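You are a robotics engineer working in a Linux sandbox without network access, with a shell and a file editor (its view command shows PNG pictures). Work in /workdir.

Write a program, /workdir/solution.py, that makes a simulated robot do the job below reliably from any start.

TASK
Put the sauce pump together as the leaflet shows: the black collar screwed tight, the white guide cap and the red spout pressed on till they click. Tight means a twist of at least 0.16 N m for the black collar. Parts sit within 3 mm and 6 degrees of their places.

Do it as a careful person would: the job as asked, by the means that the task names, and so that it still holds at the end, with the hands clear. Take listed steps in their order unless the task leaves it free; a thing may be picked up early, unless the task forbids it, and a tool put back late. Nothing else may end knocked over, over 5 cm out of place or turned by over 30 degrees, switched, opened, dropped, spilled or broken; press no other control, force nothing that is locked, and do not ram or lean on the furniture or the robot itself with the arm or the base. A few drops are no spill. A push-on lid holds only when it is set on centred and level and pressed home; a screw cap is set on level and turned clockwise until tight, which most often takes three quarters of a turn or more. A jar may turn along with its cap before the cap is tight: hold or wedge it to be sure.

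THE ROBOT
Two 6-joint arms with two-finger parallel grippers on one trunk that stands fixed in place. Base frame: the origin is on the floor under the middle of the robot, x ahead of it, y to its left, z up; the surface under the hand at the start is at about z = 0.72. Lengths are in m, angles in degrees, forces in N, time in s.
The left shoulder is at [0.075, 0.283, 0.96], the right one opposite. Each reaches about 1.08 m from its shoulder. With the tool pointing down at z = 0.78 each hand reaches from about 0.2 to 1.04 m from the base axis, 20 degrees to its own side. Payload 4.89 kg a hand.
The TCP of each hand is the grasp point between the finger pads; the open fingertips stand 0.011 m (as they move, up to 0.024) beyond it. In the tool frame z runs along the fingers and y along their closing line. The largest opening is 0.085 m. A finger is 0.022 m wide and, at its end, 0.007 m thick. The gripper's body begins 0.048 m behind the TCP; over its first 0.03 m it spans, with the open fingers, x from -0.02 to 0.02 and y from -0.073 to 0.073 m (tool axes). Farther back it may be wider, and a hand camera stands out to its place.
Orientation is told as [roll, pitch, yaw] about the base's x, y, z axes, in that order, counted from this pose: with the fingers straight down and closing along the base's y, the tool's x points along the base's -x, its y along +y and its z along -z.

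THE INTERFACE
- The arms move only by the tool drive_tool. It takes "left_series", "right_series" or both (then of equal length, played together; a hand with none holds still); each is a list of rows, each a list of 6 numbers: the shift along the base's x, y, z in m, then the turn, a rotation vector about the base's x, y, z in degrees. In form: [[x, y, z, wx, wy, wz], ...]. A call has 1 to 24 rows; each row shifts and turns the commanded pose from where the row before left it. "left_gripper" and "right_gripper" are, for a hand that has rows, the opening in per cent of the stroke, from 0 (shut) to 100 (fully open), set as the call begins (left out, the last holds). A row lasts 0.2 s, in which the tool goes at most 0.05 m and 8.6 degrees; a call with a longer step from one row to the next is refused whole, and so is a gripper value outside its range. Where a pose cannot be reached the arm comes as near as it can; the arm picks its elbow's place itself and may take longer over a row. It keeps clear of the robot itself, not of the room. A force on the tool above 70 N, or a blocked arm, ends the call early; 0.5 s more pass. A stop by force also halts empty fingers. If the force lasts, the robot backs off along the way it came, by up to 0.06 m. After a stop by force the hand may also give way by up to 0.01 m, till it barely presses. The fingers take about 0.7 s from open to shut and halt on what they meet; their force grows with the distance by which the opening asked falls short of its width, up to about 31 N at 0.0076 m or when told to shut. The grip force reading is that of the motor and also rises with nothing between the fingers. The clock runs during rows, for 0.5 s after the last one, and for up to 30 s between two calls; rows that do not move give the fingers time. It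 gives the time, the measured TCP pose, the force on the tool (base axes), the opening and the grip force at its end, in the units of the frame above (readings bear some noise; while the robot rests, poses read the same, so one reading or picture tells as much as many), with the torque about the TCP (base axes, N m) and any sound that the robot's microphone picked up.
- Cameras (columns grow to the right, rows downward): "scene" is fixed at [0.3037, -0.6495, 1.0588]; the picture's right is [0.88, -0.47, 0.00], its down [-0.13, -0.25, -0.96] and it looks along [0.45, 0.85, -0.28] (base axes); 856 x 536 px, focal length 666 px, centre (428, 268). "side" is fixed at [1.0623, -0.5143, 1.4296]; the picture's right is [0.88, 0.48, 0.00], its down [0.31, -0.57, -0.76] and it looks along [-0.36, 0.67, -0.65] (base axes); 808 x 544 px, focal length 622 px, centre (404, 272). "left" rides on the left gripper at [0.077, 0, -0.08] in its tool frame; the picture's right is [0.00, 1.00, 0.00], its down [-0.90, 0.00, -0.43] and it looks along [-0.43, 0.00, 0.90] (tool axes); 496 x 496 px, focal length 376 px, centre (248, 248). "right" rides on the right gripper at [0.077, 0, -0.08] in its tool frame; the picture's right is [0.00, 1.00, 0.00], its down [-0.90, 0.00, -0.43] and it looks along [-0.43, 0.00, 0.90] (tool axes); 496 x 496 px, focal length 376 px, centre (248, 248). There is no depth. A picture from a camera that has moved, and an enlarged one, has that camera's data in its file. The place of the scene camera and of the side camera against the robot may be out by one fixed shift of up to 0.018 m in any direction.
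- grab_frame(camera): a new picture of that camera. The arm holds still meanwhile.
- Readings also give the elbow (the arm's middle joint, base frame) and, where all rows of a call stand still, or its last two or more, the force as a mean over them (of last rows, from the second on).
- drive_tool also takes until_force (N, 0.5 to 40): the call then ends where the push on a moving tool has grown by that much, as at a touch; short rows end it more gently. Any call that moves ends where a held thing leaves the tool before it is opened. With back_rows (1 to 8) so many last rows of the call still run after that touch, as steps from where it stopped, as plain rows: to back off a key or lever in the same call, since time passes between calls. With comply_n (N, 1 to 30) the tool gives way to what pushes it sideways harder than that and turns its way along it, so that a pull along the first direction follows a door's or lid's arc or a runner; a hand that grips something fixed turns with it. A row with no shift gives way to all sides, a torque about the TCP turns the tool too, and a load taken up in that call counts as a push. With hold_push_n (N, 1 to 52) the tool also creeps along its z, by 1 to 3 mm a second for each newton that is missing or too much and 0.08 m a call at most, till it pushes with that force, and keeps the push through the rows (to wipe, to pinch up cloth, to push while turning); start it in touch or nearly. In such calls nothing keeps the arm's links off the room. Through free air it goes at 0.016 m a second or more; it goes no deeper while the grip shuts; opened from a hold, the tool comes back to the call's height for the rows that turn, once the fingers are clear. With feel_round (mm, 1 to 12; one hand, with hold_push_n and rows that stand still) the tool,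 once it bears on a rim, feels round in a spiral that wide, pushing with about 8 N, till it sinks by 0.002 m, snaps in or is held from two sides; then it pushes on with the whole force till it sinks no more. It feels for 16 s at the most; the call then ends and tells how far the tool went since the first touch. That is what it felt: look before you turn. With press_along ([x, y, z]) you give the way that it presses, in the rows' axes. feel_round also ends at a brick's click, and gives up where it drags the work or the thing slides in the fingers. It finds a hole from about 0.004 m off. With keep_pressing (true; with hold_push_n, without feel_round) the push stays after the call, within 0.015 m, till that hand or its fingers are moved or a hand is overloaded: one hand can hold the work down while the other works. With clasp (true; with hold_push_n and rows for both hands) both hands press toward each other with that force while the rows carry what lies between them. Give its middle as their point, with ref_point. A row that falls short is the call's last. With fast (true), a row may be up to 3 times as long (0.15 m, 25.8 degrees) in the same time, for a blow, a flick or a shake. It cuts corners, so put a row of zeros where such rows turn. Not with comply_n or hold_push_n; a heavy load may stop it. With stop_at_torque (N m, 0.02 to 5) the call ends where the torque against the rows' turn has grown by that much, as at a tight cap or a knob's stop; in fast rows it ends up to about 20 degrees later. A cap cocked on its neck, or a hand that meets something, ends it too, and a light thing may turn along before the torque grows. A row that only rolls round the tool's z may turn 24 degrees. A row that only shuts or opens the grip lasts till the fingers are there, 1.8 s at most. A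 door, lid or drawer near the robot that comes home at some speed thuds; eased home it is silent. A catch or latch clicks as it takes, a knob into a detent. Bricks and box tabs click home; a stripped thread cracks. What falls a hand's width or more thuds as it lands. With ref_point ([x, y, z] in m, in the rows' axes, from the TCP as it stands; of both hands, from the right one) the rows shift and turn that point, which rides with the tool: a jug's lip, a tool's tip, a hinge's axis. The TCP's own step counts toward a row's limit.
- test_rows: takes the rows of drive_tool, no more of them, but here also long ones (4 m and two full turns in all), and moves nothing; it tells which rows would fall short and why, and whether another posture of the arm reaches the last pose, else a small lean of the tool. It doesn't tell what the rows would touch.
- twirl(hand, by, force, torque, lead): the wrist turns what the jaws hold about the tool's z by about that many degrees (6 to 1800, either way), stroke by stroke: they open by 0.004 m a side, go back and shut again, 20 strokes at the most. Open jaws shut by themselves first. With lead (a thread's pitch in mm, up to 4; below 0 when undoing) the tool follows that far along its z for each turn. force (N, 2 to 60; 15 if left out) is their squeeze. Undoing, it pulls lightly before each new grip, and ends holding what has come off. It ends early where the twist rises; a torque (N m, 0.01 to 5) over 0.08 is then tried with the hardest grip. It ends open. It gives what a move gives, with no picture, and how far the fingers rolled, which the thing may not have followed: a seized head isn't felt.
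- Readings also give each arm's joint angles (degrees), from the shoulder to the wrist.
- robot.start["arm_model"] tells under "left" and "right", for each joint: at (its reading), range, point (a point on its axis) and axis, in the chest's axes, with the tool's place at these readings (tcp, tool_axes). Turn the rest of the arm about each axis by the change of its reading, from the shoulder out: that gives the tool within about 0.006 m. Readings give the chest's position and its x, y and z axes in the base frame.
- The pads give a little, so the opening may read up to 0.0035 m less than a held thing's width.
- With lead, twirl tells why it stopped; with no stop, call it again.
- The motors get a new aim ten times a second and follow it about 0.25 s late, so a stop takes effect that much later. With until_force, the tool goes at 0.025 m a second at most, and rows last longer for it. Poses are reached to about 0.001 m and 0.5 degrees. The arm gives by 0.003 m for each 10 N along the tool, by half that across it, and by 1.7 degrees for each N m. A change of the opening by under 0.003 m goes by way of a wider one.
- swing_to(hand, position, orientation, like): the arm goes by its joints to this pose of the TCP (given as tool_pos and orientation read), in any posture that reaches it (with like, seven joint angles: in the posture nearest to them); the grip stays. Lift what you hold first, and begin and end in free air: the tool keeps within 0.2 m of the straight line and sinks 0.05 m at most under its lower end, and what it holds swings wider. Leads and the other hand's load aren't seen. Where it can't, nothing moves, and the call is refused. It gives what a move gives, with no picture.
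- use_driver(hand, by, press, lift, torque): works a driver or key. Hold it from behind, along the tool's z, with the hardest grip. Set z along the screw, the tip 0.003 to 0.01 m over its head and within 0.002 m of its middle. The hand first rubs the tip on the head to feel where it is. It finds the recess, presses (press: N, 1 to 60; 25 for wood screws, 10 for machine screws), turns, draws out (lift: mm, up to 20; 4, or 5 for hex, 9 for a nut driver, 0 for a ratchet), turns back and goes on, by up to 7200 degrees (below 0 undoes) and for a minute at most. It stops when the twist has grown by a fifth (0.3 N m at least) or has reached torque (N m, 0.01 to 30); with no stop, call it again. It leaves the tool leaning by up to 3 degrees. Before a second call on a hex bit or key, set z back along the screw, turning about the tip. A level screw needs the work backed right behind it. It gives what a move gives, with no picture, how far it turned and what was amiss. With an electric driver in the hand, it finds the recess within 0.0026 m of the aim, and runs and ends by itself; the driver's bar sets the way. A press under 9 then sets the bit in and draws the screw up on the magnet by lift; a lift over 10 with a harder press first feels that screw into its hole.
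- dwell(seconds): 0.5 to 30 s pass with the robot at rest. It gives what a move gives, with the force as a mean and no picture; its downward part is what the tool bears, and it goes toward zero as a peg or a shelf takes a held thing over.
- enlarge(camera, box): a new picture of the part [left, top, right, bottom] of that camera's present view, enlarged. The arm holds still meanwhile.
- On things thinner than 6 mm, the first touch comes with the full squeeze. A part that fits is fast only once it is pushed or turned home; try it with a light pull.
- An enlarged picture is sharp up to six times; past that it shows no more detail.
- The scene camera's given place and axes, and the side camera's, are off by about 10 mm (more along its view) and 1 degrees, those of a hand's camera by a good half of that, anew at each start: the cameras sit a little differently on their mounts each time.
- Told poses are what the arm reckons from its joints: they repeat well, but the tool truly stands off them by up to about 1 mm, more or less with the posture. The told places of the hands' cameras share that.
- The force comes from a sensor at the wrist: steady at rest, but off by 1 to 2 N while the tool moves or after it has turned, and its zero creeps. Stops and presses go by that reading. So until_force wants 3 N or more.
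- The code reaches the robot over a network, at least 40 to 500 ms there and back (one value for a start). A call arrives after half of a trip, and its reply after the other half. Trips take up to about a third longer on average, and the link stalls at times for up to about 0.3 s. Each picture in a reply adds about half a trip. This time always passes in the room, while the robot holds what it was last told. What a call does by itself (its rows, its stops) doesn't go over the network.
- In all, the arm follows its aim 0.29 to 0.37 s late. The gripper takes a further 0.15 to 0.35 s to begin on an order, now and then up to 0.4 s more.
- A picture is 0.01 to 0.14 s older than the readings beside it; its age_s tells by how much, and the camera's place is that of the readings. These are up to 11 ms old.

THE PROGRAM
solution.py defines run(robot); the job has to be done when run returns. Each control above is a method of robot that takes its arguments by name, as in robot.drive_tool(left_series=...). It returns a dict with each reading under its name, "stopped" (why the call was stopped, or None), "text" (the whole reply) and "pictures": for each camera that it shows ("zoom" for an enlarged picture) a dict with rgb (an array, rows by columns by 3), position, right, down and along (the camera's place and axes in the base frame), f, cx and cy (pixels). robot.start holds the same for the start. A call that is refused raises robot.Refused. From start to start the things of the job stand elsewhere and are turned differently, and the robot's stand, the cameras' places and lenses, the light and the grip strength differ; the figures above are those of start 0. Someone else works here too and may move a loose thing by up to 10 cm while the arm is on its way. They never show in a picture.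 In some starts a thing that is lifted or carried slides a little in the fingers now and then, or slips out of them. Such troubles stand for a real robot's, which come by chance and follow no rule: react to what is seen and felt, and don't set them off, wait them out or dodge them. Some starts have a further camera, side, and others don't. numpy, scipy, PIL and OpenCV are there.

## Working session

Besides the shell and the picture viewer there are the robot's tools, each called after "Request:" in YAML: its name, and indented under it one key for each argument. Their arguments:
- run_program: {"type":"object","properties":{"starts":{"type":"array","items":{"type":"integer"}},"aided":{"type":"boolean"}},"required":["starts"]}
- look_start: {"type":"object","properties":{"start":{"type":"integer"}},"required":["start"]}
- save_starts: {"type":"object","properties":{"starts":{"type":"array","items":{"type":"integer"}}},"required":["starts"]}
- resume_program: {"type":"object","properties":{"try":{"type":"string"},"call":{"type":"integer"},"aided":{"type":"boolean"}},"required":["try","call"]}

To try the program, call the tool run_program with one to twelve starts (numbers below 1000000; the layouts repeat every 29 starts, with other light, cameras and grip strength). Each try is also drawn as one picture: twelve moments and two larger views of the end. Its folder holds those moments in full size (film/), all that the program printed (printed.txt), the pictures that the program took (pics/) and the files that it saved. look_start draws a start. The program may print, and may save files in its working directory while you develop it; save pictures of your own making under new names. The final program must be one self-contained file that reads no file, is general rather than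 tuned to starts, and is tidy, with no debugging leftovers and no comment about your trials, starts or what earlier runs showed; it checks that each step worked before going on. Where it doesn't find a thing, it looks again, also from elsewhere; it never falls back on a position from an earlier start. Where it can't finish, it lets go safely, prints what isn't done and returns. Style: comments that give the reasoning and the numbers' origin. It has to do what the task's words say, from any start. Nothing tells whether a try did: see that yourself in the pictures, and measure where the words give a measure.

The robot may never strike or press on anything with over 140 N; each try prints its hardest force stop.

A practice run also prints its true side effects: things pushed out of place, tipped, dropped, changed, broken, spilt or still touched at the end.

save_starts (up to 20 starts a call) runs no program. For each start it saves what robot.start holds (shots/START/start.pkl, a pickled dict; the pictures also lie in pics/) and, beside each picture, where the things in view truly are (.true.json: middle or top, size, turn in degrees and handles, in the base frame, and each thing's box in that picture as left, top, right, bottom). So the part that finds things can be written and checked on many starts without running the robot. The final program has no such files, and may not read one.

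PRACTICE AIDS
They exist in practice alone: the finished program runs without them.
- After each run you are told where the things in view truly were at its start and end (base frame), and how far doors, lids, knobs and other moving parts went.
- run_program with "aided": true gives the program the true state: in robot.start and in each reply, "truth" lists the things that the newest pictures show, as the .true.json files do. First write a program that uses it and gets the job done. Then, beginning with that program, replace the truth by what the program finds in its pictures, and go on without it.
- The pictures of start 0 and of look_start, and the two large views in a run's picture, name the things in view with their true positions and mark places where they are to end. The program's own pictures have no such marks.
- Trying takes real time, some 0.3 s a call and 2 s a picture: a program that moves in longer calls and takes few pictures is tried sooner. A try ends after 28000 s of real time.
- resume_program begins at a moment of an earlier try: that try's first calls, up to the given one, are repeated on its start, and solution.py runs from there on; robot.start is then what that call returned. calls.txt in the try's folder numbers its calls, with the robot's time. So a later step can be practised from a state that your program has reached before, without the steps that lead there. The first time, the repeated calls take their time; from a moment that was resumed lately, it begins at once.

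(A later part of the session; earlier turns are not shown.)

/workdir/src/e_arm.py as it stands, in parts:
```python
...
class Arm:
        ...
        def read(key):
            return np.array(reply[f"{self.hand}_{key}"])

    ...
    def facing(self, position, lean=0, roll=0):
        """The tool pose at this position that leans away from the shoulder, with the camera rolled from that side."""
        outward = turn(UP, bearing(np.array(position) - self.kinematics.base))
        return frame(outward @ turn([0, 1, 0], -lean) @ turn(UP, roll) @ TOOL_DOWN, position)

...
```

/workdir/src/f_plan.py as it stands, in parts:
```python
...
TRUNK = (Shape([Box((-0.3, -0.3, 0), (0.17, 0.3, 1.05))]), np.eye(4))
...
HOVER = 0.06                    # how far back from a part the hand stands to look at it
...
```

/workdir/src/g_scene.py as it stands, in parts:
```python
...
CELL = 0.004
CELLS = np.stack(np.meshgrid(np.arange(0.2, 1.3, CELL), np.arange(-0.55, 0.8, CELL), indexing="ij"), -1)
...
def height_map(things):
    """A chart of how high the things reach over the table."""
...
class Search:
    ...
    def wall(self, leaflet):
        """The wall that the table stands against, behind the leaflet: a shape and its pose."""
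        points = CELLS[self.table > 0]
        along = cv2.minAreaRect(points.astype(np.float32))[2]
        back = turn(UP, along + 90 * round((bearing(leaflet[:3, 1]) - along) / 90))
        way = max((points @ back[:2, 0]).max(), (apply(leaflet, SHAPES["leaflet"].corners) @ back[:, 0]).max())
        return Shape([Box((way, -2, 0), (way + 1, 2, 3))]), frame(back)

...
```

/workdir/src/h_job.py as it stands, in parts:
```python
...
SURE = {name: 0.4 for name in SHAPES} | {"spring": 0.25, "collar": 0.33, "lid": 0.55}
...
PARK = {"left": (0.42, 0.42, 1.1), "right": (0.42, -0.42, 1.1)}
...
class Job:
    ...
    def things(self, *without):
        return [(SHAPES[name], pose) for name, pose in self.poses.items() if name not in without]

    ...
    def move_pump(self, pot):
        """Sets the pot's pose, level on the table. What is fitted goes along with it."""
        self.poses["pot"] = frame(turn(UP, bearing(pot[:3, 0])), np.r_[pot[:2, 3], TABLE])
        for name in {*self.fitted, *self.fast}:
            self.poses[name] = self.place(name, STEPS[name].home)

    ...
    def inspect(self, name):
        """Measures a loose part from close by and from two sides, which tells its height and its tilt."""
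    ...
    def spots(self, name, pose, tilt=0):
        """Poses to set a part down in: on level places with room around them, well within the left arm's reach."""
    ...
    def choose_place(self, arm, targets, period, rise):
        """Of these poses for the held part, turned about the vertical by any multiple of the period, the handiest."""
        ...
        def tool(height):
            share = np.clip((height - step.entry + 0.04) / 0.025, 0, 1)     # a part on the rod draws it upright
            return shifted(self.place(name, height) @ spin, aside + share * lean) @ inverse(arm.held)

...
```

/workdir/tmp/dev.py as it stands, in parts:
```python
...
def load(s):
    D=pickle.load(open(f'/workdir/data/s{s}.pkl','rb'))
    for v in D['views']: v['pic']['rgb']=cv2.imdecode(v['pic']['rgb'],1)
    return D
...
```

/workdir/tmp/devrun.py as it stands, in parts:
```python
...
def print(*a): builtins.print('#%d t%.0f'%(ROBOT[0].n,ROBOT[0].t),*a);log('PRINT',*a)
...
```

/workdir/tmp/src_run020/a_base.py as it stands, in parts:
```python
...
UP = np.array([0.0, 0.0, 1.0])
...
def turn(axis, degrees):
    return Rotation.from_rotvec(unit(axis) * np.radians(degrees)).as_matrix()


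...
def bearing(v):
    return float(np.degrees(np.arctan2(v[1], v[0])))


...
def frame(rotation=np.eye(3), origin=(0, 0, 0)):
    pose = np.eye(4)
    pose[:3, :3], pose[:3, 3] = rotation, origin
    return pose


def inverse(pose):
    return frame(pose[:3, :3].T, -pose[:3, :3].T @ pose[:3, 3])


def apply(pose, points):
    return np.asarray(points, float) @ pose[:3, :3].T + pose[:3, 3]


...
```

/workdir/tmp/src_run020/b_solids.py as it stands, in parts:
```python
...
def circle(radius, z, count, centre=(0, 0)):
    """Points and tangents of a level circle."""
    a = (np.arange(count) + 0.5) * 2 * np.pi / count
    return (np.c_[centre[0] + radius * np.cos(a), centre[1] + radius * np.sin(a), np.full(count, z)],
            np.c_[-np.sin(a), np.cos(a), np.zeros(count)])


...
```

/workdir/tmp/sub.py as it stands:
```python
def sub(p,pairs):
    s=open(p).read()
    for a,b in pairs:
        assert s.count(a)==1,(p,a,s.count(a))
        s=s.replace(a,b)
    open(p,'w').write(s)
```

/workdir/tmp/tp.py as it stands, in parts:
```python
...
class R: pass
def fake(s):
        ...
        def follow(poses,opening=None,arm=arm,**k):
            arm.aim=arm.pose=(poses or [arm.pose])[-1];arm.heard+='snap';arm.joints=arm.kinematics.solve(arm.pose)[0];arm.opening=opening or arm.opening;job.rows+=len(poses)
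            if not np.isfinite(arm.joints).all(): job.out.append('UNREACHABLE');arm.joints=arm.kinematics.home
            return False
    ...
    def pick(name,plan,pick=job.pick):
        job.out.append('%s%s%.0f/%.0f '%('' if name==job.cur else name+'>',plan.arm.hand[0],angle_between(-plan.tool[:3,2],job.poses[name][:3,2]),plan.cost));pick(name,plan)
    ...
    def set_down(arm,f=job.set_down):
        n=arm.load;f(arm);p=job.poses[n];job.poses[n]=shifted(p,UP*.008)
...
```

```bash
cd /workdir && sed -n 341,700p src/h_job.py; cat tmp/devrun.py; cat tmp/tp.py
```

```text
            arm.open_to(plan.opening)
            arm.move(back_off(arm.pose, HOVER))
            raise Trouble(f"the fingers missed the {name}")
        pose = self.poses.pop(name)
        arm.load, arm.held = name, inverse(arm.pose) @ pose
        on_axis = apply(arm.held, UP * apply(inverse(arm.held), (0, 0, 0.01))[2])
        arm.held[1, 3] -= on_axis[1]    # the fingers centre what they close on
        self.doubts[name], self.mishaps[name] = [], []
        arm.lift(0.02, 0.007)
        if np.linalg.norm((pose - self.place(name))[:2, 3]) < 0.03:     # it is taken off the pump
            arm.lift(max(STEPS[name].entry - self.height(pose), 0))
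        else:
            self.origins[name] = pose

    def let_go(self, arm):
        name = arm.load
        self.poses[name] = arm.pose @ arm.held
        arm.release(STEPS[name].width + 0.01)
        arm.lift(HOVER)

    def set_down(self, arm):
        """Sets the held part down where there is room: upright if that can be, else lying, else as it was found."""
        name, now = arm.load, arm.pose @ arm.held
        targets = self.spots(name, now)
        if name in LYING and now[2, 2] < 0.7:
            roll = frame(turn(UP, 180 - bearing(now[2, :3])))       # the side that is up now stays up
            targets += [spot @ roll for spot in self.spots(name, now, LYING[name][-1])]
        pose = self.choose_place(arm, targets + [self.origins.get(name, now)], 5, HOVER)
        self.travel(arm, shifted(pose, UP * 0.03) @ inverse(arm.held))
        try:
            self.measure_load(arm)
        except Unseen:
            pass        # the touch will tell when it is down
        if not arm.touch(shifted(pose, UP * 0.006) @ inverse(arm.held)):
            arm.touch(shifted(pose, -UP * 0.012) @ inverse(arm.held), 3.5, 0.0015)
        self.let_go(arm)

    def fetch(self, name):
        """Gets a part into a hand in a grip that serves for fitting it; returns that arm."""
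        for moves in range(4):
            self.unload()
            if name not in self.poses:
                raise Trouble(f"the {name} is nowhere to be seen")
            self.inspect(name)
            plan = self.plan(name, STAGING * (1 + 3 * moves))
            if not plan:
                self.make_room(name)
                continue
            self.pick(name, plan)
            if plan.direct:
                return plan.arm
        raise Trouble(f"the {name} cannot be held the right way")

    def hindrances(self):
        """For how many parts the pot stands badly: too far for a hand to come from straight above, or in their way."""
        collar = self.place("collar", STEPS["collar"].entry + LOOK + 0.03)[:3, 3]
        count = int(all(arm.kinematics.margin(arm.kinematics.solve(arm.facing(collar)))[0] < 6 for arm in self.arms))
        for name in STEPS:
            if name in self.poses and np.linalg.norm(self.poses[name][:3, 3] - self.poses["pot"][:3, 3]) < 0.22:
                others = [other for other in STEPS if other != name]
                count += not self.plan(name, 0, others) and bool(self.plan(name, 0, others + ["pot"]))
        return count

    def draw_pot_near(self):
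        """If the pot stands badly, draws it by one of its walls a little way to where it stands better."""
        pot, arm, least, best = self.poses["pot"], self.arms[0], self.hindrances(), None
        inward = bearing(arm.kinematics.base - pot[:3, 3])
        things = self.things("pot")

        def gaps(shift):
            return np.array([gap(SHAPES["pot"], shifted(pot, shift), *thing) for thing in things])

        # Less than 5 cm, so that it is still in its place.
        for shift in [way * heading(inward + angle) for way in (0.042, 0.028) for angle in (0, 25, -25, 50, -50, 80, -80)]:
            if least and all(np.all(gaps(shift * share) >= np.minimum(gaps(0), 0.004)) for share in (0.25, 0.5, 0.75, 1)):
                self.poses["pot"] = shifted(pot, shift)
                count = self.hindrances()
                if count < least:
                    least, best = count, shift
        self.poses["pot"] = pot
        if best is None:
            return
        tools = np.array([pot @ frame(turn(UP, side)) @ frame(origin=(along, 0.0585, 0.108))
                          @ frame(turn([0, 1, 0], lean) @ turn(UP, flip) @ TOOL_DOWN)
                          for side in range(0, 360, 90) for along in (0, -0.02, 0.02) for lean in (0, -15, 15) for flip in (0, 180)])
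        ways = np.tile([0.02 * UP, HOVER * UP, best, best + HOVER * UP], (len(tools), 1, 1))
        costs, joints = rate(arm, tools, ways, hand_balls(0.025, 0.003), self.obstacles(arm, "pot"))
        # A pull through the pot's middle does not turn it.
        costs += effort(arm.joints, joints) + 50 * np.abs(np.cross(tools[:, :3, 3] - pot[:3, 3], unit(best))[:, 2])
        if np.isfinite(costs).any():
            self.drag(arm, tools[np.argmin(costs)], best)

    def drag(self, arm, tool, shift):
        wall = inverse(self.poses["pot"]) @ tool
        self.travel(arm, shifted(tool, UP * 0.1), 0.025)
        self.measure_pot(arm, 0.005)
        tool = self.poses["pot"] @ wall
        arm.move(shifted(tool, UP * 0.03))
        if not arm.touch(tool):
            arm.open_to(0)
            self.dragged = arm.opening > 0.0015     # the wall is 3 mm thick
        if self.dragged:
            arm.move(shifted(tool, shift), 0.004)
            arm.open_to(0.025)
            self.move_pump(arm.pose @ inverse(wall))
        arm.lift(0.1)
        if not self.dragged:
            raise Trouble("the fingers missed the pot's wall")
        self.measure_pot(arm, 0.012)

    def measure_pot(self, arm, span):
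        pot = self.poses["pot"]
        self.move_pump(self.look_at(arm, "pot", pot, level_freedom("pot", pot) * span / 0.005, span))

    # -------- fitting

    def height(self, pose):
        return pose[2, 3] - self.poses["pot"][2, 3]

    def overlook(self, arm, tool):
        """The nearest pose to this one at which the held part hides little of its mate."""
        mate, back = STEPS[arm.load].mate, bearing(-tool[:3, 0])
        tools = np.array([tool] + [shifted(tool, way * heading(back + angle)) for way in (0.015, 0.03, 0.05, 0.08)
                                   for angle in (0, 45, -45, 90, -90, 135, -135, 180)])
        hand = np.vstack([hand_balls(arm.opening), load_balls(arm.load, arm.held)])
        able = np.isfinite(rate(arm, tools, np.tile(-0.01 * UP, (len(tools), 1, 1)), hand, self.obstacles(arm), 0.2)[0])
        seen = able * [len(arm.preview(tool).outline(SHAPES[mate], self.poses[mate], 2, self.things(mate))[0]) for tool in tools]
        return tools[np.argmax(seen >= 0.7 * seen.max())]

    def lower(self, arm, tool, depth):
        """Lowers the held part along tool(height); tells whether it has got to this depth."""
        name, step = arm.load, STEPS[arm.load]
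        heights, end = [min(self.height(arm.pose @ arm.held), step.entry + LOOK)], depth - 0.004 * (not step.drop)
        while heights[-1] > end:
            # A stop takes effect 0.33 s late: at 1 mm a row that adds 5 N, which no part minds.
            ticklish = any(abs(heights[-1] - spot) < 0.009 for spot in (step.entry, step.entry - 0.015, depth))
            heights.append(max(heights[-1] - (0.001 if ticklish else 0.004), end))
        touched = arm.follow([tool(height) for height in heights], until_force=6)
        if name in CLICKING and "snap" not in arm.heard and self.height(arm.pose @ arm.held) < depth + 0.007:
            arm.touch(shifted(arm.aim, -UP * 0.012), 12, 0.001)     # from 22 N on, the fingers would slide
        if name in CLICKING and "snap" in arm.heard:
            return True
        if not touched or self.height(arm.pose @ arm.held) > depth + 0.003:
            self.measure_load(arm)
        return self.height(arm.pose @ arm.held) < depth + (0.0015 if name in CLICKING else 0.003)

    def insert(self, arm):
        """Lines the held part up with the pump, lowers it into its place and lets go."""
        name, step = arm.load, STEPS[arm.load]
        depth = THREAD_START if name == "collar" else step.home + step.drop

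        def tool(height):
            share = np.clip((height - step.entry + 0.04) / 0.025, 0, 1)     # a part on the rod draws it upright
            return shifted(self.place(name, height) @ spin, aside + share * lean) @ inverse(arm.held)

        aside = lean = np.zeros(3)
        for _ in range(3):
            pose = self.choose_place(arm, [self.place(name, depth)], step.period or 5, step.entry - depth + LOOK)
            spin = frame((inverse(self.place(name)) @ pose)[:3, :3])
            self.lookouts[name] = arm, inverse(self.poses["pot"]) @ shifted(tool(depth), UP * HOVER)
            self.travel(arm, self.overlook(arm, tool(step.entry + LOOK)))
            if not self.measure_load(arm):
                break
        lean = self.measure_pump(arm)
        arm.move(tool(step.entry + LOOK))
        along = unit(arm.pose[:3, 0] * (1, 1, 0))
        pecks = [(x * along + y * np.cross(UP, along)) / 1000 for x, y in PECKS]
        for _ in range(14):
            arm.heard = ""
            if self.lower(arm, tool, depth):
                break
            push = arm.force
            arm.lift(0.006, 0.003)
            push = (push - arm.force) * (1, 1, 0)
            # A chamfer pushes the part toward the hole; at rest the readings scatter by about 0.4 N.
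            guided = np.linalg.norm(push) > 1.2 and np.linalg.norm(aside) < 0.0035
            aside = aside + 0.001 * unit(push) if guided else pecks.pop(0) if pecks else np.zeros(3)
        else:
            raise Trouble(f"the {name} does not go on")
        if name in CLICKING + ("collar",):
            self.fast.add(name)
        self.let_go(arm)

    def clasp_collar(self, arm, height):
        """Sets the open hand upright around the collar, whose foot is at this height."""
        width = STEPS["collar"].width
        axes = align(arm.aim[:3, 2], -UP) @ arm.aim[:3, :3]
        if arm.touch(frame(axes, self.place("collar", height + fingertip(width))[:3, 3]), opening=width + 0.013):
            raise Trouble("the fingers met something on their way to the collar")

    def screw(self):
        """Turns the collar until the twist has been reached twice running, each time with a new grip."""
        arm, rolled, stops = self.go_to_lookout("collar"), 0, 0
        start = self.height(self.poses["collar"])
        while stops < 2:
            if rolled > 2.5 * THREAD_TURN:
                raise Trouble("the collar does not get tight")
            # The hand creeps up while it twirls, so it is set back every two strokes.
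            self.clasp_collar(arm, max(start - rolled / 360 * THREAD_PITCH / 1000, STEPS["collar"].home))
            turned, tight = arm.twirl(60 if stops else 310)
            rolled, stops = rolled + max(turned, 30), (stops + 1) * tight
        arm.lift(HOVER)

    def aim_spout(self):
        """Turns the spout, which is on but has swung aside, toward the cup."""
        arm, width = self.go_to_lookout("spout"), STEPS["spout"].width
        axis = self.place("spout")
        back = axis @ frame(turn(UP, -bearing((inverse(axis) @ self.poses["spout"])[:3, 0]))) @ inverse(axis)
        tool = shifted(self.poses["pot"] @ self.lookouts["spout"][1], -UP * (HOVER - 0.001))
        arm.move(shifted(inverse(back) @ tool, UP * 0.045))
        if arm.touch(inverse(back) @ tool):
            raise Trouble("the fingers met something on their way to the spout")
        arm.open_to(width - 0.008)
        arm.move(tool, stop_at_torque=0.2)
        arm.release(width + 0.01)
        arm.lift(HOVER)

    def go_to_lookout(self, name):
        arm, tool = self.lookouts[name]
        tool = self.poses["pot"] @ tool
        if STEPS[name].drop:        # the camera has to look straight down the barrel
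            eye = self.place(name, STEPS[name].entry + 0.15)
            tools = spun(eye, TURNS) @ frame(TOOL_DOWN) @ frame(origin=-arm.mount[:3, 3])
            costs, joints = rate(arm, tools, np.tile(-0.01 * UP, (len(tools), 1, 1)), hand_balls(arm.opening), self.obstacles(arm))
            tool = tools[np.argmin(costs + effort(arm.joints, joints))]
        if np.linalg.norm(difference(arm.pose, tool)[:3]) > 0.015:
            self.travel(arm, tool, max(arm.opening, STEPS[name].width + 0.01))
        return arm

    def check(self, name):
        """Looks whether a part that has been let go sits in its place."""
        arm, step = self.go_to_lookout(name), STEPS[name]
        home = self.place(name, step.home)
        around = apply(home, SHAPES[name].corners)
        around[:, 2] = np.maximum(around[:, 2], around[:, 2].max() - 0.05)
        views = [arm.look(around, 0.012)]
        if name in SUNK:
            shape, bar = SUNK[name]
            return max(share for _, share in fit_widely(shape, home, views, [0.002, 0.002, 0, 0, 0, 0], 0.004, ())) > bar
        freedom = np.array([0.002, 0.002, 0.003, 2, 2, 3 * bool(step.period)])
        pose, share = self.fit(name, home, views, freedom, 0.008)
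        if share < CLEAR:       # it may have stuck a little higher up, and crooked
            stuck, better = self.fit(name, shifted(home, UP * 0.008), views, 3 * freedom, 0.012)
            if better > max(share, SURE[name]) + 0.1:
                pose, share = stuck, better
        if share < SURE[name]:
            return False
        self.poses[name] = pose
        miss = difference(home, self.poses[name])
        return np.linalg.norm(miss[:2]) < 0.003 and abs(miss[2]) < 0.003 and np.linalg.norm(miss[3:]) < 4

    def fit_part(self, name):
        # After trouble, a part that was being offered to the pump may have dropped into its place.
        offered = name in self.lookouts and not any(arm.load for arm in self.arms)
        if name not in self.fast and not (offered and self.check(name)):
            self.insert(self.fetch(name))
        if name == "collar":
            self.screw()
        if not self.check(name):
            if name == "spout" and name in self.fast and angle_between(self.poses[name][:3, 0], self.place(name)[:3, 0]) > 3:
                self.aim_spout()
            raise Trouble(f"the {name} does not sit right")
        self.fitted.append(name)
        self.move_pump(self.poses["pot"])

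    # -------- the whole

    def withdraw(self):
        """Takes the hands straight up out of whatever they were at."""
        for arm in self.arms:
            way = [pose for pose in straight(arm.aim, shifted(arm.aim, UP * (TABLE + 0.28 - arm.aim[2, 3])), 0.015)
                   if pose[2, 3] > arm.aim[2, 3] and arm.kinematics.margin(arm.kinematics.solve(pose))[0] > 0]
            if way and not arm.load:
                arm.open_to(arm.opening + 0.008)
            arm.follow(way)

    def unload(self):
        for arm in self.arms:
            if arm.load:
                self.set_down(arm)

    def persist(self, what, action, *arguments):
        """Does a step; after trouble, looks over the table and tries again. Tells whether it got done."""
        for attempt in range(6):
            try:
                if attempt:
                    self.withdraw()
                    with contextlib.suppress(NoWay):        # a survey may yet show room for the part
                        self.unload()
                    self.survey()
                action(*arguments)
                return True
            except Trouble as trouble:
                print(f"{what}: {trouble}")
        return False

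    def prepare(self):
        if not self.surveys:
            self.calibrate()
            self.survey()
        if "pot" not in self.poses:
            raise Trouble("the pot is nowhere to be seen")
        if not self.dragged:
            self.draw_pot_near()

    def leave(self):
        self.unload()
        for arm in sorted(self.arms, key=lambda arm: arm.pose[2, 3]):
            self.park(arm)

    def work(self):
        if self.persist("looking round", self.prepare):
            for name in STEPS:
                if name not in self.fitted and not self.persist(name, self.fit_part, name):
                    break
        self.persist("leaving", self.leave)
        missing = [name for name in STEPS if name not in self.fitted]
        print("Not fitted: " + ", ".join(missing) if missing else "The pump is put together.")


def run(robot):
    Job(robot).work()
# ======== logging harness
BORE=False
LOG=open('log.txt','w');TRUTH={};COUNT=[0];ROBOT=[None]
import builtins,traceback
def log(*a): builtins.print('#%d t%.0f'%(ROBOT[0].n,ROBOT[0].t),*a,file=LOG,flush=True)
def print(*a): builtins.print('#%d t%.0f'%(ROBOT[0].n,ROBOT[0].t),*a);log('PRINT',*a)
class Logged:
    def __init__(s,robot): s.robot=robot;s.start=robot.start;s.Refused=robot.Refused;s.n=0;s.t=0;ROBOT[0]=s
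    def __getattr__(s,k):
        f=getattr(s.robot,k)
        def call(**a):
            if s.t>1700: raise SystemError('time')
            r=f(**a);s.n+=1;s.t=r.get('t',s.t)
            if r.get('pictures'):
                for t in r.get('truth') or []: TRUTH[NAMES.get(t['name'],t['name'])]=dict(t,n=s.n)
            if k in('drive_tool','twirl','dwell'):
                h='right' if 'right_series' in a or a.get('hand')=='right' else 'left'
                extra={x:y for x,y in r.items() if not x.startswith(('left_','right_','chest','left joints','right joints')) and x not in('t','text','truth','pictures') and not x.startswith('stopped in') and y}
                opt={x:(round(y,1) if isinstance(y,float) else y) for x,y in a.items() if not x.endswith('series')}
                log('   ',k[:5],h[0],len(a.get(h+'_series',[])),opt or '',r[h+'_tool_pos'],'F',r[h+'_ft_force'],'T',r[h+'_torque'],'o',r[h+'_opening'],{x:(y[:y.find(';')][-40:] if x=='stopped' and 'was asked' in y else y) for x,y in extra.items()} or '')
            return r
        return call
def wrapfit(f):
    def fit(self,name,pose,views,freedom,span,*a,**k):
        caller=[c for c in [x.name for x in traceback.extract_stack()][::-1] if c not in('measure','look_at','fit')][0]
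        t0=time.process_time();p,share=f(self,name,pose,views,freedom,span,*a,**k);COUNT[0]+=1;tr=TRUTH.get(name);err=''
        if tr and tr['n']==self.robot.n:
            off={'pot':(.04,0,.0525),'spout':(.049,0,.0135)}.get(name,SHAPES[name].middle)
            err='ERR %s tilt %.0f true %s'%(((apply(p,off)-tr['centre'])*1e3).round(1),angle_between(p[:3,2],UP),tr['tilt'])
            if name in('pot','spout','lid'): err+=' yaw %.1f'%wrap(bearing(p[:3,0])-tr['yaw'],90)
        log('FIT f%03d %s %s share %.2f moved'%(COUNT[0],caller,name,share),(difference(pose,p)*[1e3,1e3,1e3,1,1,1]).round(1),'at',(p[:3,3]*1000).round(1),err,'%.1fs'%(time.process_time()-t0))
        if views:
            ims=[cv2.resize(draw(v,[(SHAPES[name],p)],self.things(name)),(496,496)) for v in views]
            cv2.imwrite('f%03d_%s.jpg'%(COUNT[0],name),np.hstack(ims))
            pickle.dump(dict(name=name,pose=pose,found=p,share=share,freedom=freedom,span=span,truth=tr,poses=self.poses,loads=[(a.load,a.pose@a.held) for a in self.arms if a.load],
                views=[dict(tool=v.tool,pose=v.pose,f=v.f,centre=v.centre,rgb=cv2.imencode('.jpg',v.rgb,[1,95])[1],opening=v.opening) for v in views]),open('f%03d.pkl'%COUNT[0],'wb'))
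        return p,share
    return fit
import sys
Job.fit=wrapfit(Job.fit)
def wraplook(f):
    def look(self,*a,**k):
        v=f(self,*a,**k);v.opening=self.opening;return v
    return look
Arm.look=wraplook(Arm.look)
def traced(name):
    f=getattr(Job,name)
    def g(self,*a,**k):
        if name=='fit_part': save(self,a[0]+str(self.robot.n))
        if name=='fit_part' and a[0] in('ball','spring') and a[0] not in self.lookouts and BORE:
            self.lookouts[a[0]]=self.lookouts['collar'];keep=dict(self.poses);log('EMPTY BORE');self.check(a[0]);self.poses=keep;del self.lookouts[a[0]]
        t0=time.process_time();r=f(self,*a,**k)
        if name=='plan':
            if sys._getframe(1).f_code.co_name=='fetch': log('PLAN',a[0],r and (r.arm.hand,'cost %.1f lean %.0f'%(r.cost,angle_between(-r.tool[:3,2],self.poses[a[0]][:3,2])),r.opening,r.direct),'%.1fs'%(time.process_time()-t0))
        elif name=='survey':
            log('SURVEY %.0fs'%(time.process_time()-t0),{n:(None if n not in self.poses else ((apply(self.poses[n],{'pot':(.04,0,.0525),'spout':(.049,0,.0135)}.get(n,SHAPES[n].middle))-TRUTH[n]['centre'])*1e3).round().astype(int).tolist() if n in TRUTH else self.poses[n][:3,3].round(3).tolist()) for n in SHAPES if n!='leaflet'})
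        elif name=='calibrate': log('CAL',[round(x.mount_share,2) for x in self.arms])
        elif name=='fit_part': log('DONE',a[0])
        elif name=='lower': log('LOWER',a[0].load,r,'rest %.1f'%((self.height(a[0].pose@a[0].held)-a[2])*1e3))
        elif name=='check': log('CHECK',a[0],r)
        else: log(name.upper(),*[x for x in a if isinstance(x,str)])
        return r
    setattr(Job,name,g)
for n in('plan','survey','calibrate','fit_part','set_down','drag','lower','check'): traced(n)
def save(job,tag):
    pickle.dump(dict(n=job.robot.n,model=MODEL,arms=[{k:v for k,v in vars(a).items() if k not in('robot','kinematics')} for a in job.arms],job={**{k:v for k,v in vars(job).items() if k not in('robot','arms')},'fixtures':[(s.solids[0].half,s.solids[0].at,p) for s,p in job.fixtures],'lookouts':{n:(job.arms.index(a),p) for n,(a,p) in job.lookouts.items()}}),open('state_'+tag+'.pkl','wb'))
def run(robot):
    global MODEL
    robot=Logged(robot);state=globals().get('STATE')
    if state:
        MODEL=state['model'];robot.n=state['n'];robot.start={**MODEL,**robot.dwell(seconds=.5)}
    else: MODEL={k:robot.start[k] for k in('arm_model','chest axes','chest position')}
    job=Job(robot)
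    if state:
        vars(job).update(state['job']);job.prepare=lambda:None;job.fixtures=[(Shape([Box(-h,h,at)]),p) for h,at,p in job.fixtures];job.lookouts={n:(job.arms[a],p) for n,(a,p) in job.lookouts.items()}
        for a,d in zip(job.arms,state['arms']): vars(a).update(d)
    try: job.work()
    except Exception as e: traceback.print_exc(file=LOG);print('CRASH',repr(e)[:100])
exec(open('tmp/dev.py').read())
class R: pass
def fake(s):
    r=R();r.start=pickle.load(open(f'/workdir/shots/{s}/start.pkl','rb'))
    job=Job(r);D=load(s);V=views(D,s,'survey')[:9];job.search=Search([V[0::2],V[1::2]]);job.table=job.search.table
    job.poses=pickle.load(open(f'data/p{s}.pkl','rb'));job.out=[]
    for n,tr in D['truth'].items():
        if NAMES.get(n)=='ball': job.poses['ball']=frame(origin=np.array(tr['centre'])-UP*.008)
        elif NAMES.get(n) in SHAPES and tr['tilt']==0: job.poses[NAMES[n]]=truth_pose(tr)
        elif NAMES.get(n) in SHAPES and tr['tilt']<45:
            n=NAMES[n];best=None;c=np.array(tr['centre'])
            for a in range(0,360,15):
                Rm=turn(heading(a),tr['tilt'])@turn(UP,tr['yaw']-(90 if n=='spout' else 0));p=frame(Rm,c-Rm@SHAPES[n].middle)
                g=clearance(np.c_[apply(p,SHAPES[n].corners),np.zeros(len(SHAPES[n].corners))],[(SHAPES[b],job.poses[b]) for b in('parts board','lid board','pot')])
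                if best is None or g>best[0]: best=(g,p)
            job.poses[n]=best[1]
    for arm in job.arms:
        def follow(poses,opening=None,arm=arm,**k):
            arm.aim=arm.pose=(poses or [arm.pose])[-1];arm.heard+='snap';arm.joints=arm.kinematics.solve(arm.pose)[0];arm.opening=opening or arm.opening;job.rows+=len(poses)
            if not np.isfinite(arm.joints).all(): job.out.append('UNREACHABLE');arm.joints=arm.kinematics.home
            return False
        def open_to(o,arm=arm): arm.opening=o if arm.opening<o else o+.008
        def look(*a,arm=arm):
            v=R();v.eye=apply(arm.pose,MOUNT[:3,3]);return v
        arm.follow,arm.open_to,arm.look=follow,open_to,look
        arm.twirl=lambda d,arm=arm:(d,True)
    job.fit=lambda name,pose,views,*a:(pose,1 if views else 0);job.rows=0
    def pick(name,plan,pick=job.pick):
        job.out.append('%s%s%.0f/%.0f '%('' if name==job.cur else name+'>',plan.arm.hand[0],angle_between(-plan.tool[:3,2],job.poses[name][:3,2]),plan.cost));pick(name,plan)
    job.pick=pick
    def set_down(arm,f=job.set_down):
        n=arm.load;f(arm);p=job.poses[n];job.poses[n]=shifted(p,UP*.008)
    job.set_down=set_down
    return job
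if __name__=='__main__':
  for s in map(int,sys.argv[1:]):
    job=fake(s);t=time.time()
    P,job.poses=job.poses,{}
    for arm in job.arms:
        for o in OUTLOOKS[arm.hand]:
            try: job.travel(arm,arm.facing(*o))
            except Trouble as e: job.out.append(f'outlook {o} {e}')
    job.poses=P;job.fixtures=[TRUNK,job.search.wall(P['leaflet'])];job.check=lambda n:(job.go_to_lookout(n),True)[1]
    if hasattr(job,'draw_pot_near'):
        job.drag=lambda arm,tool,shift:(job.out.append('DRAG%s '%(shift[:2]*1e3).round()),job.poses.__setitem__('pot',shifted(job.poses['pot'],shift)))
        job.draw_pot_near()
    for n in STEPS:
        job.out.append(n[:4]+':');job.cur=n;st=STEPS[n]
        try:
            job.fit_part(n);continue
        except Trouble as e:
            job.out.append('FAIL(%s)'%e);pose=job.place(n,st.home)
            for arm in job.arms: arm.load=None;arm.follow([arm.facing(PARK[arm.hand])])
        job.poses[n]=shifted(pose,-UP*(job.height(pose)-st.home));job.fitted.append(n)
    print(s,''.join(job.out),job.rows,'%.0fs'%(time.time()-t),flush=True)
```

```bash
cd /workdir && export OMP_NUM_THREADS=1 OPENBLAS_NUM_THREADS=1 && python3 - <<'E'
exec(open('tmp/sub.py').read())
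sub('src/h_job.py',[("""        if share < SURE[name]:
            return False
        self.poses[name] = pose
""","""        if share < (0.67 if name == "cup" else SURE[name]):     # the empty seat matches the cup by 0.58
            return False
        self.poses[name] = pose
""")])
E
(python3 tmp/tp.py 0 2 4 6 8 10 12 14 16 18 > tmp/o0.txt 2>&1 &) ; python3 tmp/tp.py 1 3 5 7 9 11 13 15 17 19 > tmp/o1.txt 2>&1; sleep 20; cat tmp/o0.txt tmp/o1.txt
```

```text
0 lid:l0/1 FAIL(the lid does not show in the fingers)barr:l0/1 FAIL(the barrel does not show in the fingers)coll:r15/6 l0/1 FAIL(the collar does not show in the fingers)ball:r15/3 FAIL(the ball does not show in the fingers)spri:l0/1 FAIL(the spring does not show in the fingers)pist:l0/0 FAIL(the piston does not show in the fingers)cap:l0/2 FAIL(the cap does not show in the fingers)ring:r15/5 FAIL(the ring does not show in the fingers)cup:l0/2 FAIL(the cup does not show in the fingers)spou:l0/2 FAIL(the spout does not show in the fingers) 1107 25s
2 lid:l0/1 FAIL(the lid does not show in the fingers)barr:l30/6 l0/1 FAIL(the barrel does not show in the fingers)coll:l0/1 FAIL(the collar does not show in the fingers)ball:l15/5 FAIL(the ball does not show in the fingers)spri:r60/9 l0/0 FAIL(the spring does not show in the fingers)pist:l0/0 FAIL(the piston does not show in the fingers)cap:l0/2 FAIL(the cap does not show in the fingers)ring:l0/2 FAIL(the ring does not show in the fingers)cup:l15/2 FAIL(the cup does not show in the fingers)spou:l0/1 FAIL(the spout does not show in the fingers) 1066 34s
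4 DRAG[-37. -19.] lid:l0/1 FAIL(the lid does not show in the fingers)barr:l0/2 FAIL(the barrel does not show in the fingers)coll:l0/1 FAIL(the collar does not show in the fingers)ball:l0/2 FAIL(the ball does not show in the fingers)spri:l0/0 FAIL(the spring does not show in the fingers)pist:r15/1 FAIL(the piston does not show in the fingers)cap:r15/3 FAIL(the cap does not show in the fingers)ring:l0/1 FAIL(the ring does not show in the fingers)cup:l30/5 FAIL(the cup does not show in the fingers)spou:l0/1 FAIL(the spout does not show in the fingers) 971 38s
6 lid:l0/1 FAIL(the lid does not show in the fingers)barr:l30/5 l0/1 FAIL(the barrel does not show in the fingers)coll:l0/1 FAIL(the collar does not show in the fingers)ball:l0/2 FAIL(the ball does not show in the fingers)spri:l0/0 FAIL(the spring does not show in the fingers)pist:l0/0 FAIL(the piston does not show in the fingers)cap:l0/2 FAIL(the cap does not show in the fingers)ring:l0/2 FAIL(the ring does not show in the fingers)cup:l0/1 FAIL(the cup does not show in the fingers)spou:l0/1 FAIL(the spout does not show in the fingers) 856 32s
8 lid:l0/1 FAIL(the lid does not show in the fingers)barr:l0/1 FAIL(the barrel does not show in the fingers)coll:l0/1 FAIL(the collar does not show in the fingers)ball:l0/2 FAIL(the ball does not show in the fingers)spri:l0/1 FAIL(the spring does not show in the fingers)pist:l15/1 FAIL(the piston does not show in the fingers)cap:l15/3 FAIL(the cap does not show in the fingers)ring:l0/2 FAIL(the ring does not show in the fingers)cup:l0/1 FAIL(the cup does not show in the fingers)spou:r0/4 l0/1 FAIL(the spout does not show in the fingers) 1020 32s
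10 lid:l0/2 FAIL(the lid does not show in the fingers)barr:l0/1 FAIL(the barrel does not show in the fingers)coll:l0/1 FAIL(the collar does not show in the fingers)ball:l0/2 FAIL(the ball does not show in the fingers)spri:l0/0 FAIL(the spring does not show in the fingers)pist:l15/1 FAIL(the piston does not show in the fingers)cap:l0/2 FAIL(the cap does not show in the fingers)ring:l0/2 FAIL(the ring does not show in the fingers)cup:l45/5 FAIL(the cup does not show in the fingers)spou:l0/1 FAIL(the spout does not show in the fingers) 868 35s
12 lid:l15/2 FAIL(the lid does not show in the fingers)barr:l15/3 FAIL(the barrel does not show in the fingers)coll:l0/1 FAIL(the collar does not show in the fingers)ball:l0/2 FAIL(the ball does not show in the fingers)spri:l0/0 FAIL(the spring does not show in the fingers)pist:l0/0 FAIL(the piston does not show in the fingers)cap:l0/2 FAIL(the cap does not show in the fingers)ring:l0/2 FAIL(the ring does not show in the fingers)cup:l0/1 FAIL(the cup does not show in the fingers)spou:l0/1 FAIL(the spout does not show in the fingers) 832 34s
14 lid:l0/1 FAIL(the lid does not show in the fingers)barr:l0/1 FAIL(the barrel does not show in the fingers)coll:l0/1 FAIL(the collar does not show in the fingers)ball:l0/2 FAIL(the ball does not show in the fingers)spri:l60/9 l0/0 FAIL(the spring does not show in the fingers)pist:l90/19 l90/28 l90/37 l90/46 FAIL(the piston cannot be held the right way)cap:l0/2 FAIL(the cap does not show in the fingers)ring:l0/2 FAIL(the ring does not show in the fingers)cup:l15/4 l0/2 FAIL(the cup does not show in the fingers)spou:l0/1 FAIL(the spout does not show in the fingers) 1115 86s
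16 lid:l0/2 FAIL(the lid does not show in the fingers)barr:l0/1 FAIL(the barrel does not show in the fingers)coll:l0/1 FAIL(the collar does not show in the fingers)ball:l15/3 FAIL(the ball does not show in the fingers)spri:l0/1 FAIL(the spring does not show in the fingers)pist:l0/0 FAIL(the piston does not show in the fingers)cap:l0/2 FAIL(the cap does not show in the fingers)ring:l0/2 FAIL(the ring does not show in the fingers)cup:l45/6 l0/3 FAIL(the cup does not show in the fingers)spou:l0/2 FAIL(the spout does not show in the fingers) 909 35s
18 lid:l0/1 FAIL(the lid does not show in the fingers)barr:l45/7 l0/1 FAIL(the barrel does not show in the fingers)coll:l0/1 FAIL(the collar does not show in the fingers)ball:l0/1 FAIL(the ball does not show in the fingers)spri:l0/0 FAIL(the spring does not show in the fingers)pist:l0/0 FAIL(the piston does not show in the fingers)cap:l0/2 FAIL(the cap does not show in the fingers)ring:l15/3 FAIL(the ring does not show in the fingers)cup:l15/3 FAIL(the cup does not show in the fingers)spou:l0/1 FAIL(the spout does not show in the fingers) 927 29s
1 lid:l0/1 FAIL(the lid does not show in the fingers)barr:l30/5 l15/2 FAIL(the barrel does not show in the fingers)coll:l15/6 l0/1 FAIL(the collar does not show in the fingers)ball:l0/2 FAIL(the ball does not show in the fingers)spri:l0/1 FAIL(the spring does not show in the fingers)pist:l0/1 FAIL(the piston does not show in the fingers)cap:l0/2 FAIL(the cap does not show in the fingers)ring:l0/2 FAIL(the ring does not show in the fingers)cup:l15/2 FAIL(the cup does not show in the fingers)spou:l0/2 FAIL(the spout does not show in the fingers) 966 31s
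3 lid:l0/1 FAIL(the lid does not show in the fingers)barr:l0/1 FAIL(the barrel does not show in the fingers)coll:l45/8 l0/1 FAIL(the collar does not show in the fingers)ball:l0/2 FAIL(the ball does not show in the fingers)spri:l15/2 FAIL(the spring does not show in the fingers)pist:l0/0 FAIL(the piston does not show in the fingers)cap:r0/5 l0/2 FAIL(the cap does not show in the fingers)ring:l0/2 FAIL(the ring does not show in the fingers)cup:l0/1 FAIL(the cup does not show in the fingers)spou:l0/1 FAIL(the spout does not show in the fingers) 1119 34s
5 lid:l0/1 FAIL(the lid does not show in the fingers)barr:l30/5 l0/1 FAIL(the barrel does not show in the fingers)coll:l0/1 FAIL(the collar does not show in the fingers)ball:l0/2 FAIL(the ball does not show in the fingers)spri:l0/0 FAIL(the spring does not show in the fingers)pist:l0/0 FAIL(the piston does not show in the fingers)cap:l0/2 FAIL(the cap does not show in the fingers)ring:l0/2 FAIL(the ring does not show in the fingers)cup:l0/1 FAIL(the cup does not show in the fingers)spou:l15/4 FAIL(the spout does not show in the fingers) 929 43s
7 lid:l0/1 FAIL(the lid does not show in the fingers)barr:l30/6 l0/1 FAIL(the barrel does not show in the fingers)coll:l0/1 FAIL(the collar does not show in the fingers)ball:l0/2 FAIL(the ball does not show in the fingers)spri:l0/0 FAIL(the spring does not show in the fingers)pist:l0/0 FAIL(the piston does not show in the fingers)cap:r15/3 FAIL(the cap does not show in the fingers)ring:r15/3 FAIL(the ring does not show in the fingers)cup:l30/3 FAIL(the cup does not show in the fingers)spou:l0/2 FAIL(the spout does not show in the fingers) 987 35s
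9 DRAG[-38.  18.] lid:l0/1 FAIL(the lid does not show in the fingers)barr:l15/2 FAIL(the barrel does not show in the fingers)coll:l0/1 FAIL(the collar does not show in the fingers)ball:l0/2 FAIL(the ball does not show in the fingers)spri:r15/2 FAIL(the spring does not show in the fingers)pist:l15/1 FAIL(the piston does not show in the fingers)cap:l15/3 FAIL(the cap does not show in the fingers)ring:l0/3 FAIL(the ring does not show in the fingers)cup:l30/5 FAIL(the cup does not show in the fingers)spou:r15/3 FAIL(the spout does not show in the fingers) 924 46s
11 lid:l0/1 FAIL(the lid does not show in the fingers)barr:l15/2 FAIL(the barrel does not show in the fingers)coll:l0/1 FAIL(the collar does not show in the fingers)ball:l0/2 FAIL(the ball does not show in the fingers)spri:r0/3 l15/1 FAIL(the spring does not show in the fingers)pist:l15/1 FAIL(the piston does not show in the fingers)cap:r0/5 l15/3 FAIL(the cap does not show in the fingers)ring:r15/6 l15/3 FAIL(the ring does not show in the fingers)cup:l0/1 FAIL(the cup does not show in the fingers)spou:l15/2 FAIL(the spout does not show in the fingers) 1331 51s
13 lid:l0/1 FAIL(the lid does not show in the fingers)barr:l30/7 l0/1 FAIL(the barrel does not show in the fingers)coll:l0/1 FAIL(the collar does not show in the fingers)ball:l0/2 FAIL(the ball does not show in the fingers)spri:l0/0 FAIL(the spring does not show in the fingers)pist:l0/0 FAIL(the piston does not show in the fingers)cap:r30/7 l0/2 FAIL(the cap does not show in the fingers)ring:l0/1 FAIL(the ring does not show in the fingers)cup:l0/1 FAIL(the cup does not show in the fingers)spou:l15/3 FAIL(the spout does not show in the fingers) 1059 38s
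15 lid:l0/1 FAIL(the lid does not show in the fingers)barr:l15/4 FAIL(the barrel does not show in the fingers)coll:r0/1 FAIL(the collar does not show in the fingers)ball:l0/2 FAIL(the ball does not show in the fingers)spri:l0/0 FAIL(the spring does not show in the fingers)pist:l0/0 FAIL(the piston does not show in the fingers)cap:l0/2 FAIL(the cap does not show in the fingers)ring:l0/2 FAIL(the ring does not show in the fingers)cup:l15/2 FAIL(the cup does not show in the fingers)spou:l0/2 FAIL(the spout does not show in the fingers) 821 36s
17 lid:l0/1 FAIL(the lid does not show in the fingers)barr:l15/4 FAIL(the barrel does not show in the fingers)coll:r0/4 l0/1 FAIL(the collar does not show in the fingers)ball:l0/2 FAIL(the ball does not show in the fingers)spri:l0/0 FAIL(the spring does not show in the fingers)pist:l0/0 FAIL(the piston does not show in the fingers)cap:l15/3 FAIL(the cap does not show in the fingers)ring:l0/1 FAIL(the ring does not show in the fingers)cup:l0/2 FAIL(the cup does not show in the fingers)spou:l0/1 FAIL(the spout does not show in the fingers) 1010 29s
19 lid:l0/1 FAIL(the lid does not show in the fingers)barr:l15/2 FAIL(the barrel does not show in the fingers)coll:l0/1 FAIL(the collar does not show in the fingers)ball:l0/1 FAIL(the ball does not show in the fingers)spri:l0/0 FAIL(the spring does not show in the fingers)pist:l0/0 FAIL(the piston does not show in the fingers)cap:l0/2 FAIL(the cap does not show in the fingers)ring:l15/3 FAIL(the ring does not show in the fingers)cup:l15/3 FAIL(the cup does not show in the fingers)spou:r0/2 FAIL(the spout does not show in the fingers) 873 32s
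```

```bash
cd /workdir && export OMP_NUM_THREADS=1 OPENBLAS_NUM_THREADS=1 && sed -i 's/job.fit=lambda name,pose,views,\*a:(pose,1 if views else 0)/job.fit=lambda name,pose,views,*a:(pose.copy(),1 if views else 0)/' tmp/tp.py && cat > tmp/t14.py <<'E'
import sys
sys.argv=sys.argv[:1]
exec(open('tmp/tp.py').read())
job=fake(14)
P=job.poses;job.fixtures=[TRUNK,job.search.wall(P['leaflet'])]
for n,p in P.items(): print(n,p[:3,3].round(3),p[:3,2].round(2))
D=load(14);print({k:(v['centre'],v['tilt']) for k,v in D['truth'].items() if 'ist' in k})
for n in ('lid','barrel','collar','ball','spring'):
    job.fitted.append(n)
job.move_pump(P['pot'])
for arm in job.arms: arm.follow([arm.facing(PARK[arm.hand])])
job.cur='piston'
for i in range(4):
    job.inspect('piston');p=job.poses['piston'];print('piston at',p[:3,3].round(3),p[:3,2].round(2))
    plan=job.plan('piston',3);print(plan.cost,plan.direct,plan.tool.round(2))
    job.pick('piston',plan)
    if plan.direct: break
    job.set_down(plan.arm)
E
python3 tmp/t14.py; (python3 tmp/tp.py 0 2 4 > tmp/o0.txt 2>&1 &) ; python3 tmp/tp.py 1 3 9 ; cat tmp/o0.txt
```

```text
leaflet [ 0.91 -0.04  0.72] [0. 0. 1.]
parts board [ 0.54 -0.03  0.72] [0. 0. 1.]
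lid board [0.93 0.33 0.72] [0. 0. 1.]
pot [0.75 0.1  0.72] [0. 0. 1.]
lid [0.89 0.45 0.73] [0. 0. 1.]
spout [0.48 0.02 0.73] [0. 0. 1.]
cup [0.97 0.29 0.73] [0. 0. 1.]
ring [ 0.55 -0.19  0.73] [0. 0. 1.]
piston [ 0.7  -0.03  0.73] [0.88 0.48 0.02]
barrel [0.62 0.15 0.72] [0. 0. 1.]
collar [ 0.38 -0.03  0.73] [-0.17 -0.17  0.97]
cap [ 0.73 -0.08  0.72] [0. 0. 1.]
spring [ 0.47 -0.12  0.73] [-0.69 -0.72  0.03]
ball [0.41 0.05 0.73] [0. 0. 1.]
{'blue piston': ([0.741, -0.003, 0.733], 89)}
piston at [ 0.7  -0.03  0.73] [0.88 0.48 0.  ]
18.648395954222394 False [[-0.88 -0.46 -0.12  0.74]
 [-0.48  0.85  0.23 -0.01]
 [-0.    0.26 -0.97  0.75]
 [ 0.    0.    0.    1.  ]]
piston at [ 0.7  -0.03  0.73] [0.83 0.56 0.  ]
18.62955680178386 False [[-0.83 -0.54 -0.14  0.74]
 [-0.56  0.8   0.22 -0.01]
 [-0.    0.26 -0.97  0.75]
 [ 0.    0.    0.    1.  ]]
piston at [ 0.7  -0.03  0.73] [0.83 0.56 0.  ]
18.62955680178386 False [[-0.83 -0.54 -0.14  0.74]
 [-0.56  0.8   0.22 -0.01]
 [-0.    0.26 -0.97  0.75]
 [ 0.    0.    0.    1.  ]]
piston at [ 0.7  -0.03  0.73] [0.83 0.56 0.  ]
18.62955680178386 False [[-0.83 -0.54 -0.14  0.74]
 [-0.56  0.8   0.22 -0.01]
 [-0.    0.26 -0.97  0.75]
 [ 0.    0.    0.    1.  ]]
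1 lid:l0/1 barr:l30/5 l15/2 coll:l15/6 l0/1 ball:l0/2 spri:l0/1 pist:l0/1 cap:l0/2 ring:l0/2 cup:l15/2 spou:l0/2  1423 34s
3 lid:l0/1 barr:l0/1 coll:l45/9 l0/1 ball:l0/1 spri:l15/2 pist:l0/0 cap:r0/5 l0/2 ring:l0/2 cup:l0/1 spou:l0/1  1613 27s
9 DRAG[-38.  18.] lid:l0/1 barr:l15/2 coll:l0/1 ball:l0/2 spri:r15/2 pist:l15/1 cap:l15/3 ring:l0/3 cup:l30/5 spou:r15/3  1431 32s
0 lid:l0/1 barr:l0/1 coll:r15/6 l0/1 ball:r15/3 spri:l0/1 pist:l0/0 cap:l0/2 ring:r15/5 cup:l0/2 spou:l0/2  1672 26s
2 lid:l0/1 barr:l30/6 l0/1 coll:l0/1 ball:l15/5 spri:r60/9 l0/0 pist:l0/0 cap:l0/2 ring:l0/1 cup:l15/2 spou:r0/2  1588 31s
4 DRAG[-37. -19.] lid:l0/1 barr:l0/2 coll:l0/1 ball:l0/2 spri:l0/0 pist:r15/1 cap:r15/3 ring:l0/1 cup:l30/5 spou:l0/1  1521 29s
```

```bash
cd /workdir && export OMP_NUM_THREADS=1 OPENBLAS_NUM_THREADS=1 && cat > tmp/t14.py <<'E'
import sys
sys.argv=sys.argv[:1]
exec(open('tmp/tp.py').read())
job=fake(14)
P=job.poses;job.fixtures=[TRUNK,job.search.wall(P['leaflet'])]
for n in ('lid','barrel','collar','ball','spring'):
    job.fitted.append(n)
job.move_pump(P['pot'])
for arm in job.arms: arm.follow([arm.facing(PARK[arm.hand])])
job.cur='piston'
job.inspect('piston');p=job.poses['piston'];print('piston at',p[:3,3].round(3),p[:3,2].round(2))
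print('up',[s[:3,3].round(2).tolist() for s in job.spots('piston',p)])
print('ly',[s[:3,3].round(2).tolist() for s in job.spots('piston',p,97.6)])
tops=height_map(job.things('piston'))
im=np.dstack([job.table*60+np.clip(tops*8000,0,195)]*3).astype(np.uint8)
for s in job.spots('piston',p): c=((s[:2,3]-CELLS[0,0])/CELL).astype(int);cv2.circle(im,(int(c[1]),int(c[0])),3,(0,0,255),-1)
for s in job.spots('piston',p,97.6): c=((s[:2,3]-CELLS[0,0])/CELL).astype(int);cv2.circle(im,(int(c[1]),int(c[0])),2,(0,255,0),-1)
for z in np.linspace(0,.08,10): c=((apply(p,UP*z)[:2]-CELLS[0,0])/CELL).astype(int);cv2.circle(im,(int(c[1]),int(c[0])),1,(255,0,0),-1)
cv2.imwrite('tmp/m.png',cv2.resize(im[::-1,::-1],None,fx=2,fy=2,interpolation=0))
plan=job.plan('piston',3);job.pick('piston',plan);arm=plan.arm
print(arm.held.round(3))
now=arm.pose@arm.held
roll = frame(turn(UP, 180 - bearing(now[2, :3])))
for t in job.spots('piston',now,97.6):
    t=t@roll
    try: print(job.choose_place(arm,[t],5,HOVER)[:3].round(2))
    except NoWay as e: print('no',(t@inverse(arm.held))[:3].round(3))
E
python3 tmp/t14.py
```

```text
piston at [ 0.7  -0.03  0.73] [0.88 0.48 0.  ]
up [[0.58, 0.15, 0.72], [0.73, 0.3, 0.72], [0.82, 0.33, 0.73], [0.62, 0.22, 0.72], [0.84, 0.41, 0.73], [0.5, -0.09, 0.73]]
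ly [[0.57, 0.17, 0.73], [0.67, 0.27, 0.73], [0.81, 0.36, 0.74], [0.49, -0.07, 0.74], [0.62, -0.23, 0.73], [0.92, 0.53, 0.73]]
[[-0.    0.   -1.    0.04]
 [-0.26  0.97 -0.    0.  ]
 [ 0.97  0.26 -0.    0.02]
 [ 0.    0.    0.    1.  ]]
no [[-0.99  0.03 -0.13  0.6 ]
 [ 0.    0.97  0.26  0.17]
 [ 0.13  0.26 -0.96  0.75]]
no [[-0.99  0.03 -0.13  0.7 ]
 [ 0.    0.97  0.26  0.27]
 [ 0.13  0.26 -0.96  0.75]]
no [[-0.99  0.03 -0.13  0.84]
 [ 0.    0.97  0.26  0.35]
 [ 0.13  0.26 -0.96  0.76]]
no [[-0.99  0.03 -0.13  0.53]
 [ 0.    0.97  0.26 -0.07]
 [ 0.13  0.26 -0.96  0.76]]
no [[-0.99  0.03 -0.13  0.66]
 [ 0.    0.97  0.26 -0.23]
 [ 0.13  0.26 -0.96  0.75]]
no [[-0.99  0.03 -0.13  0.96]
 [ 0.    0.97  0.26  0.52]
 [ 0.13  0.26 -0.96  0.75]]
```

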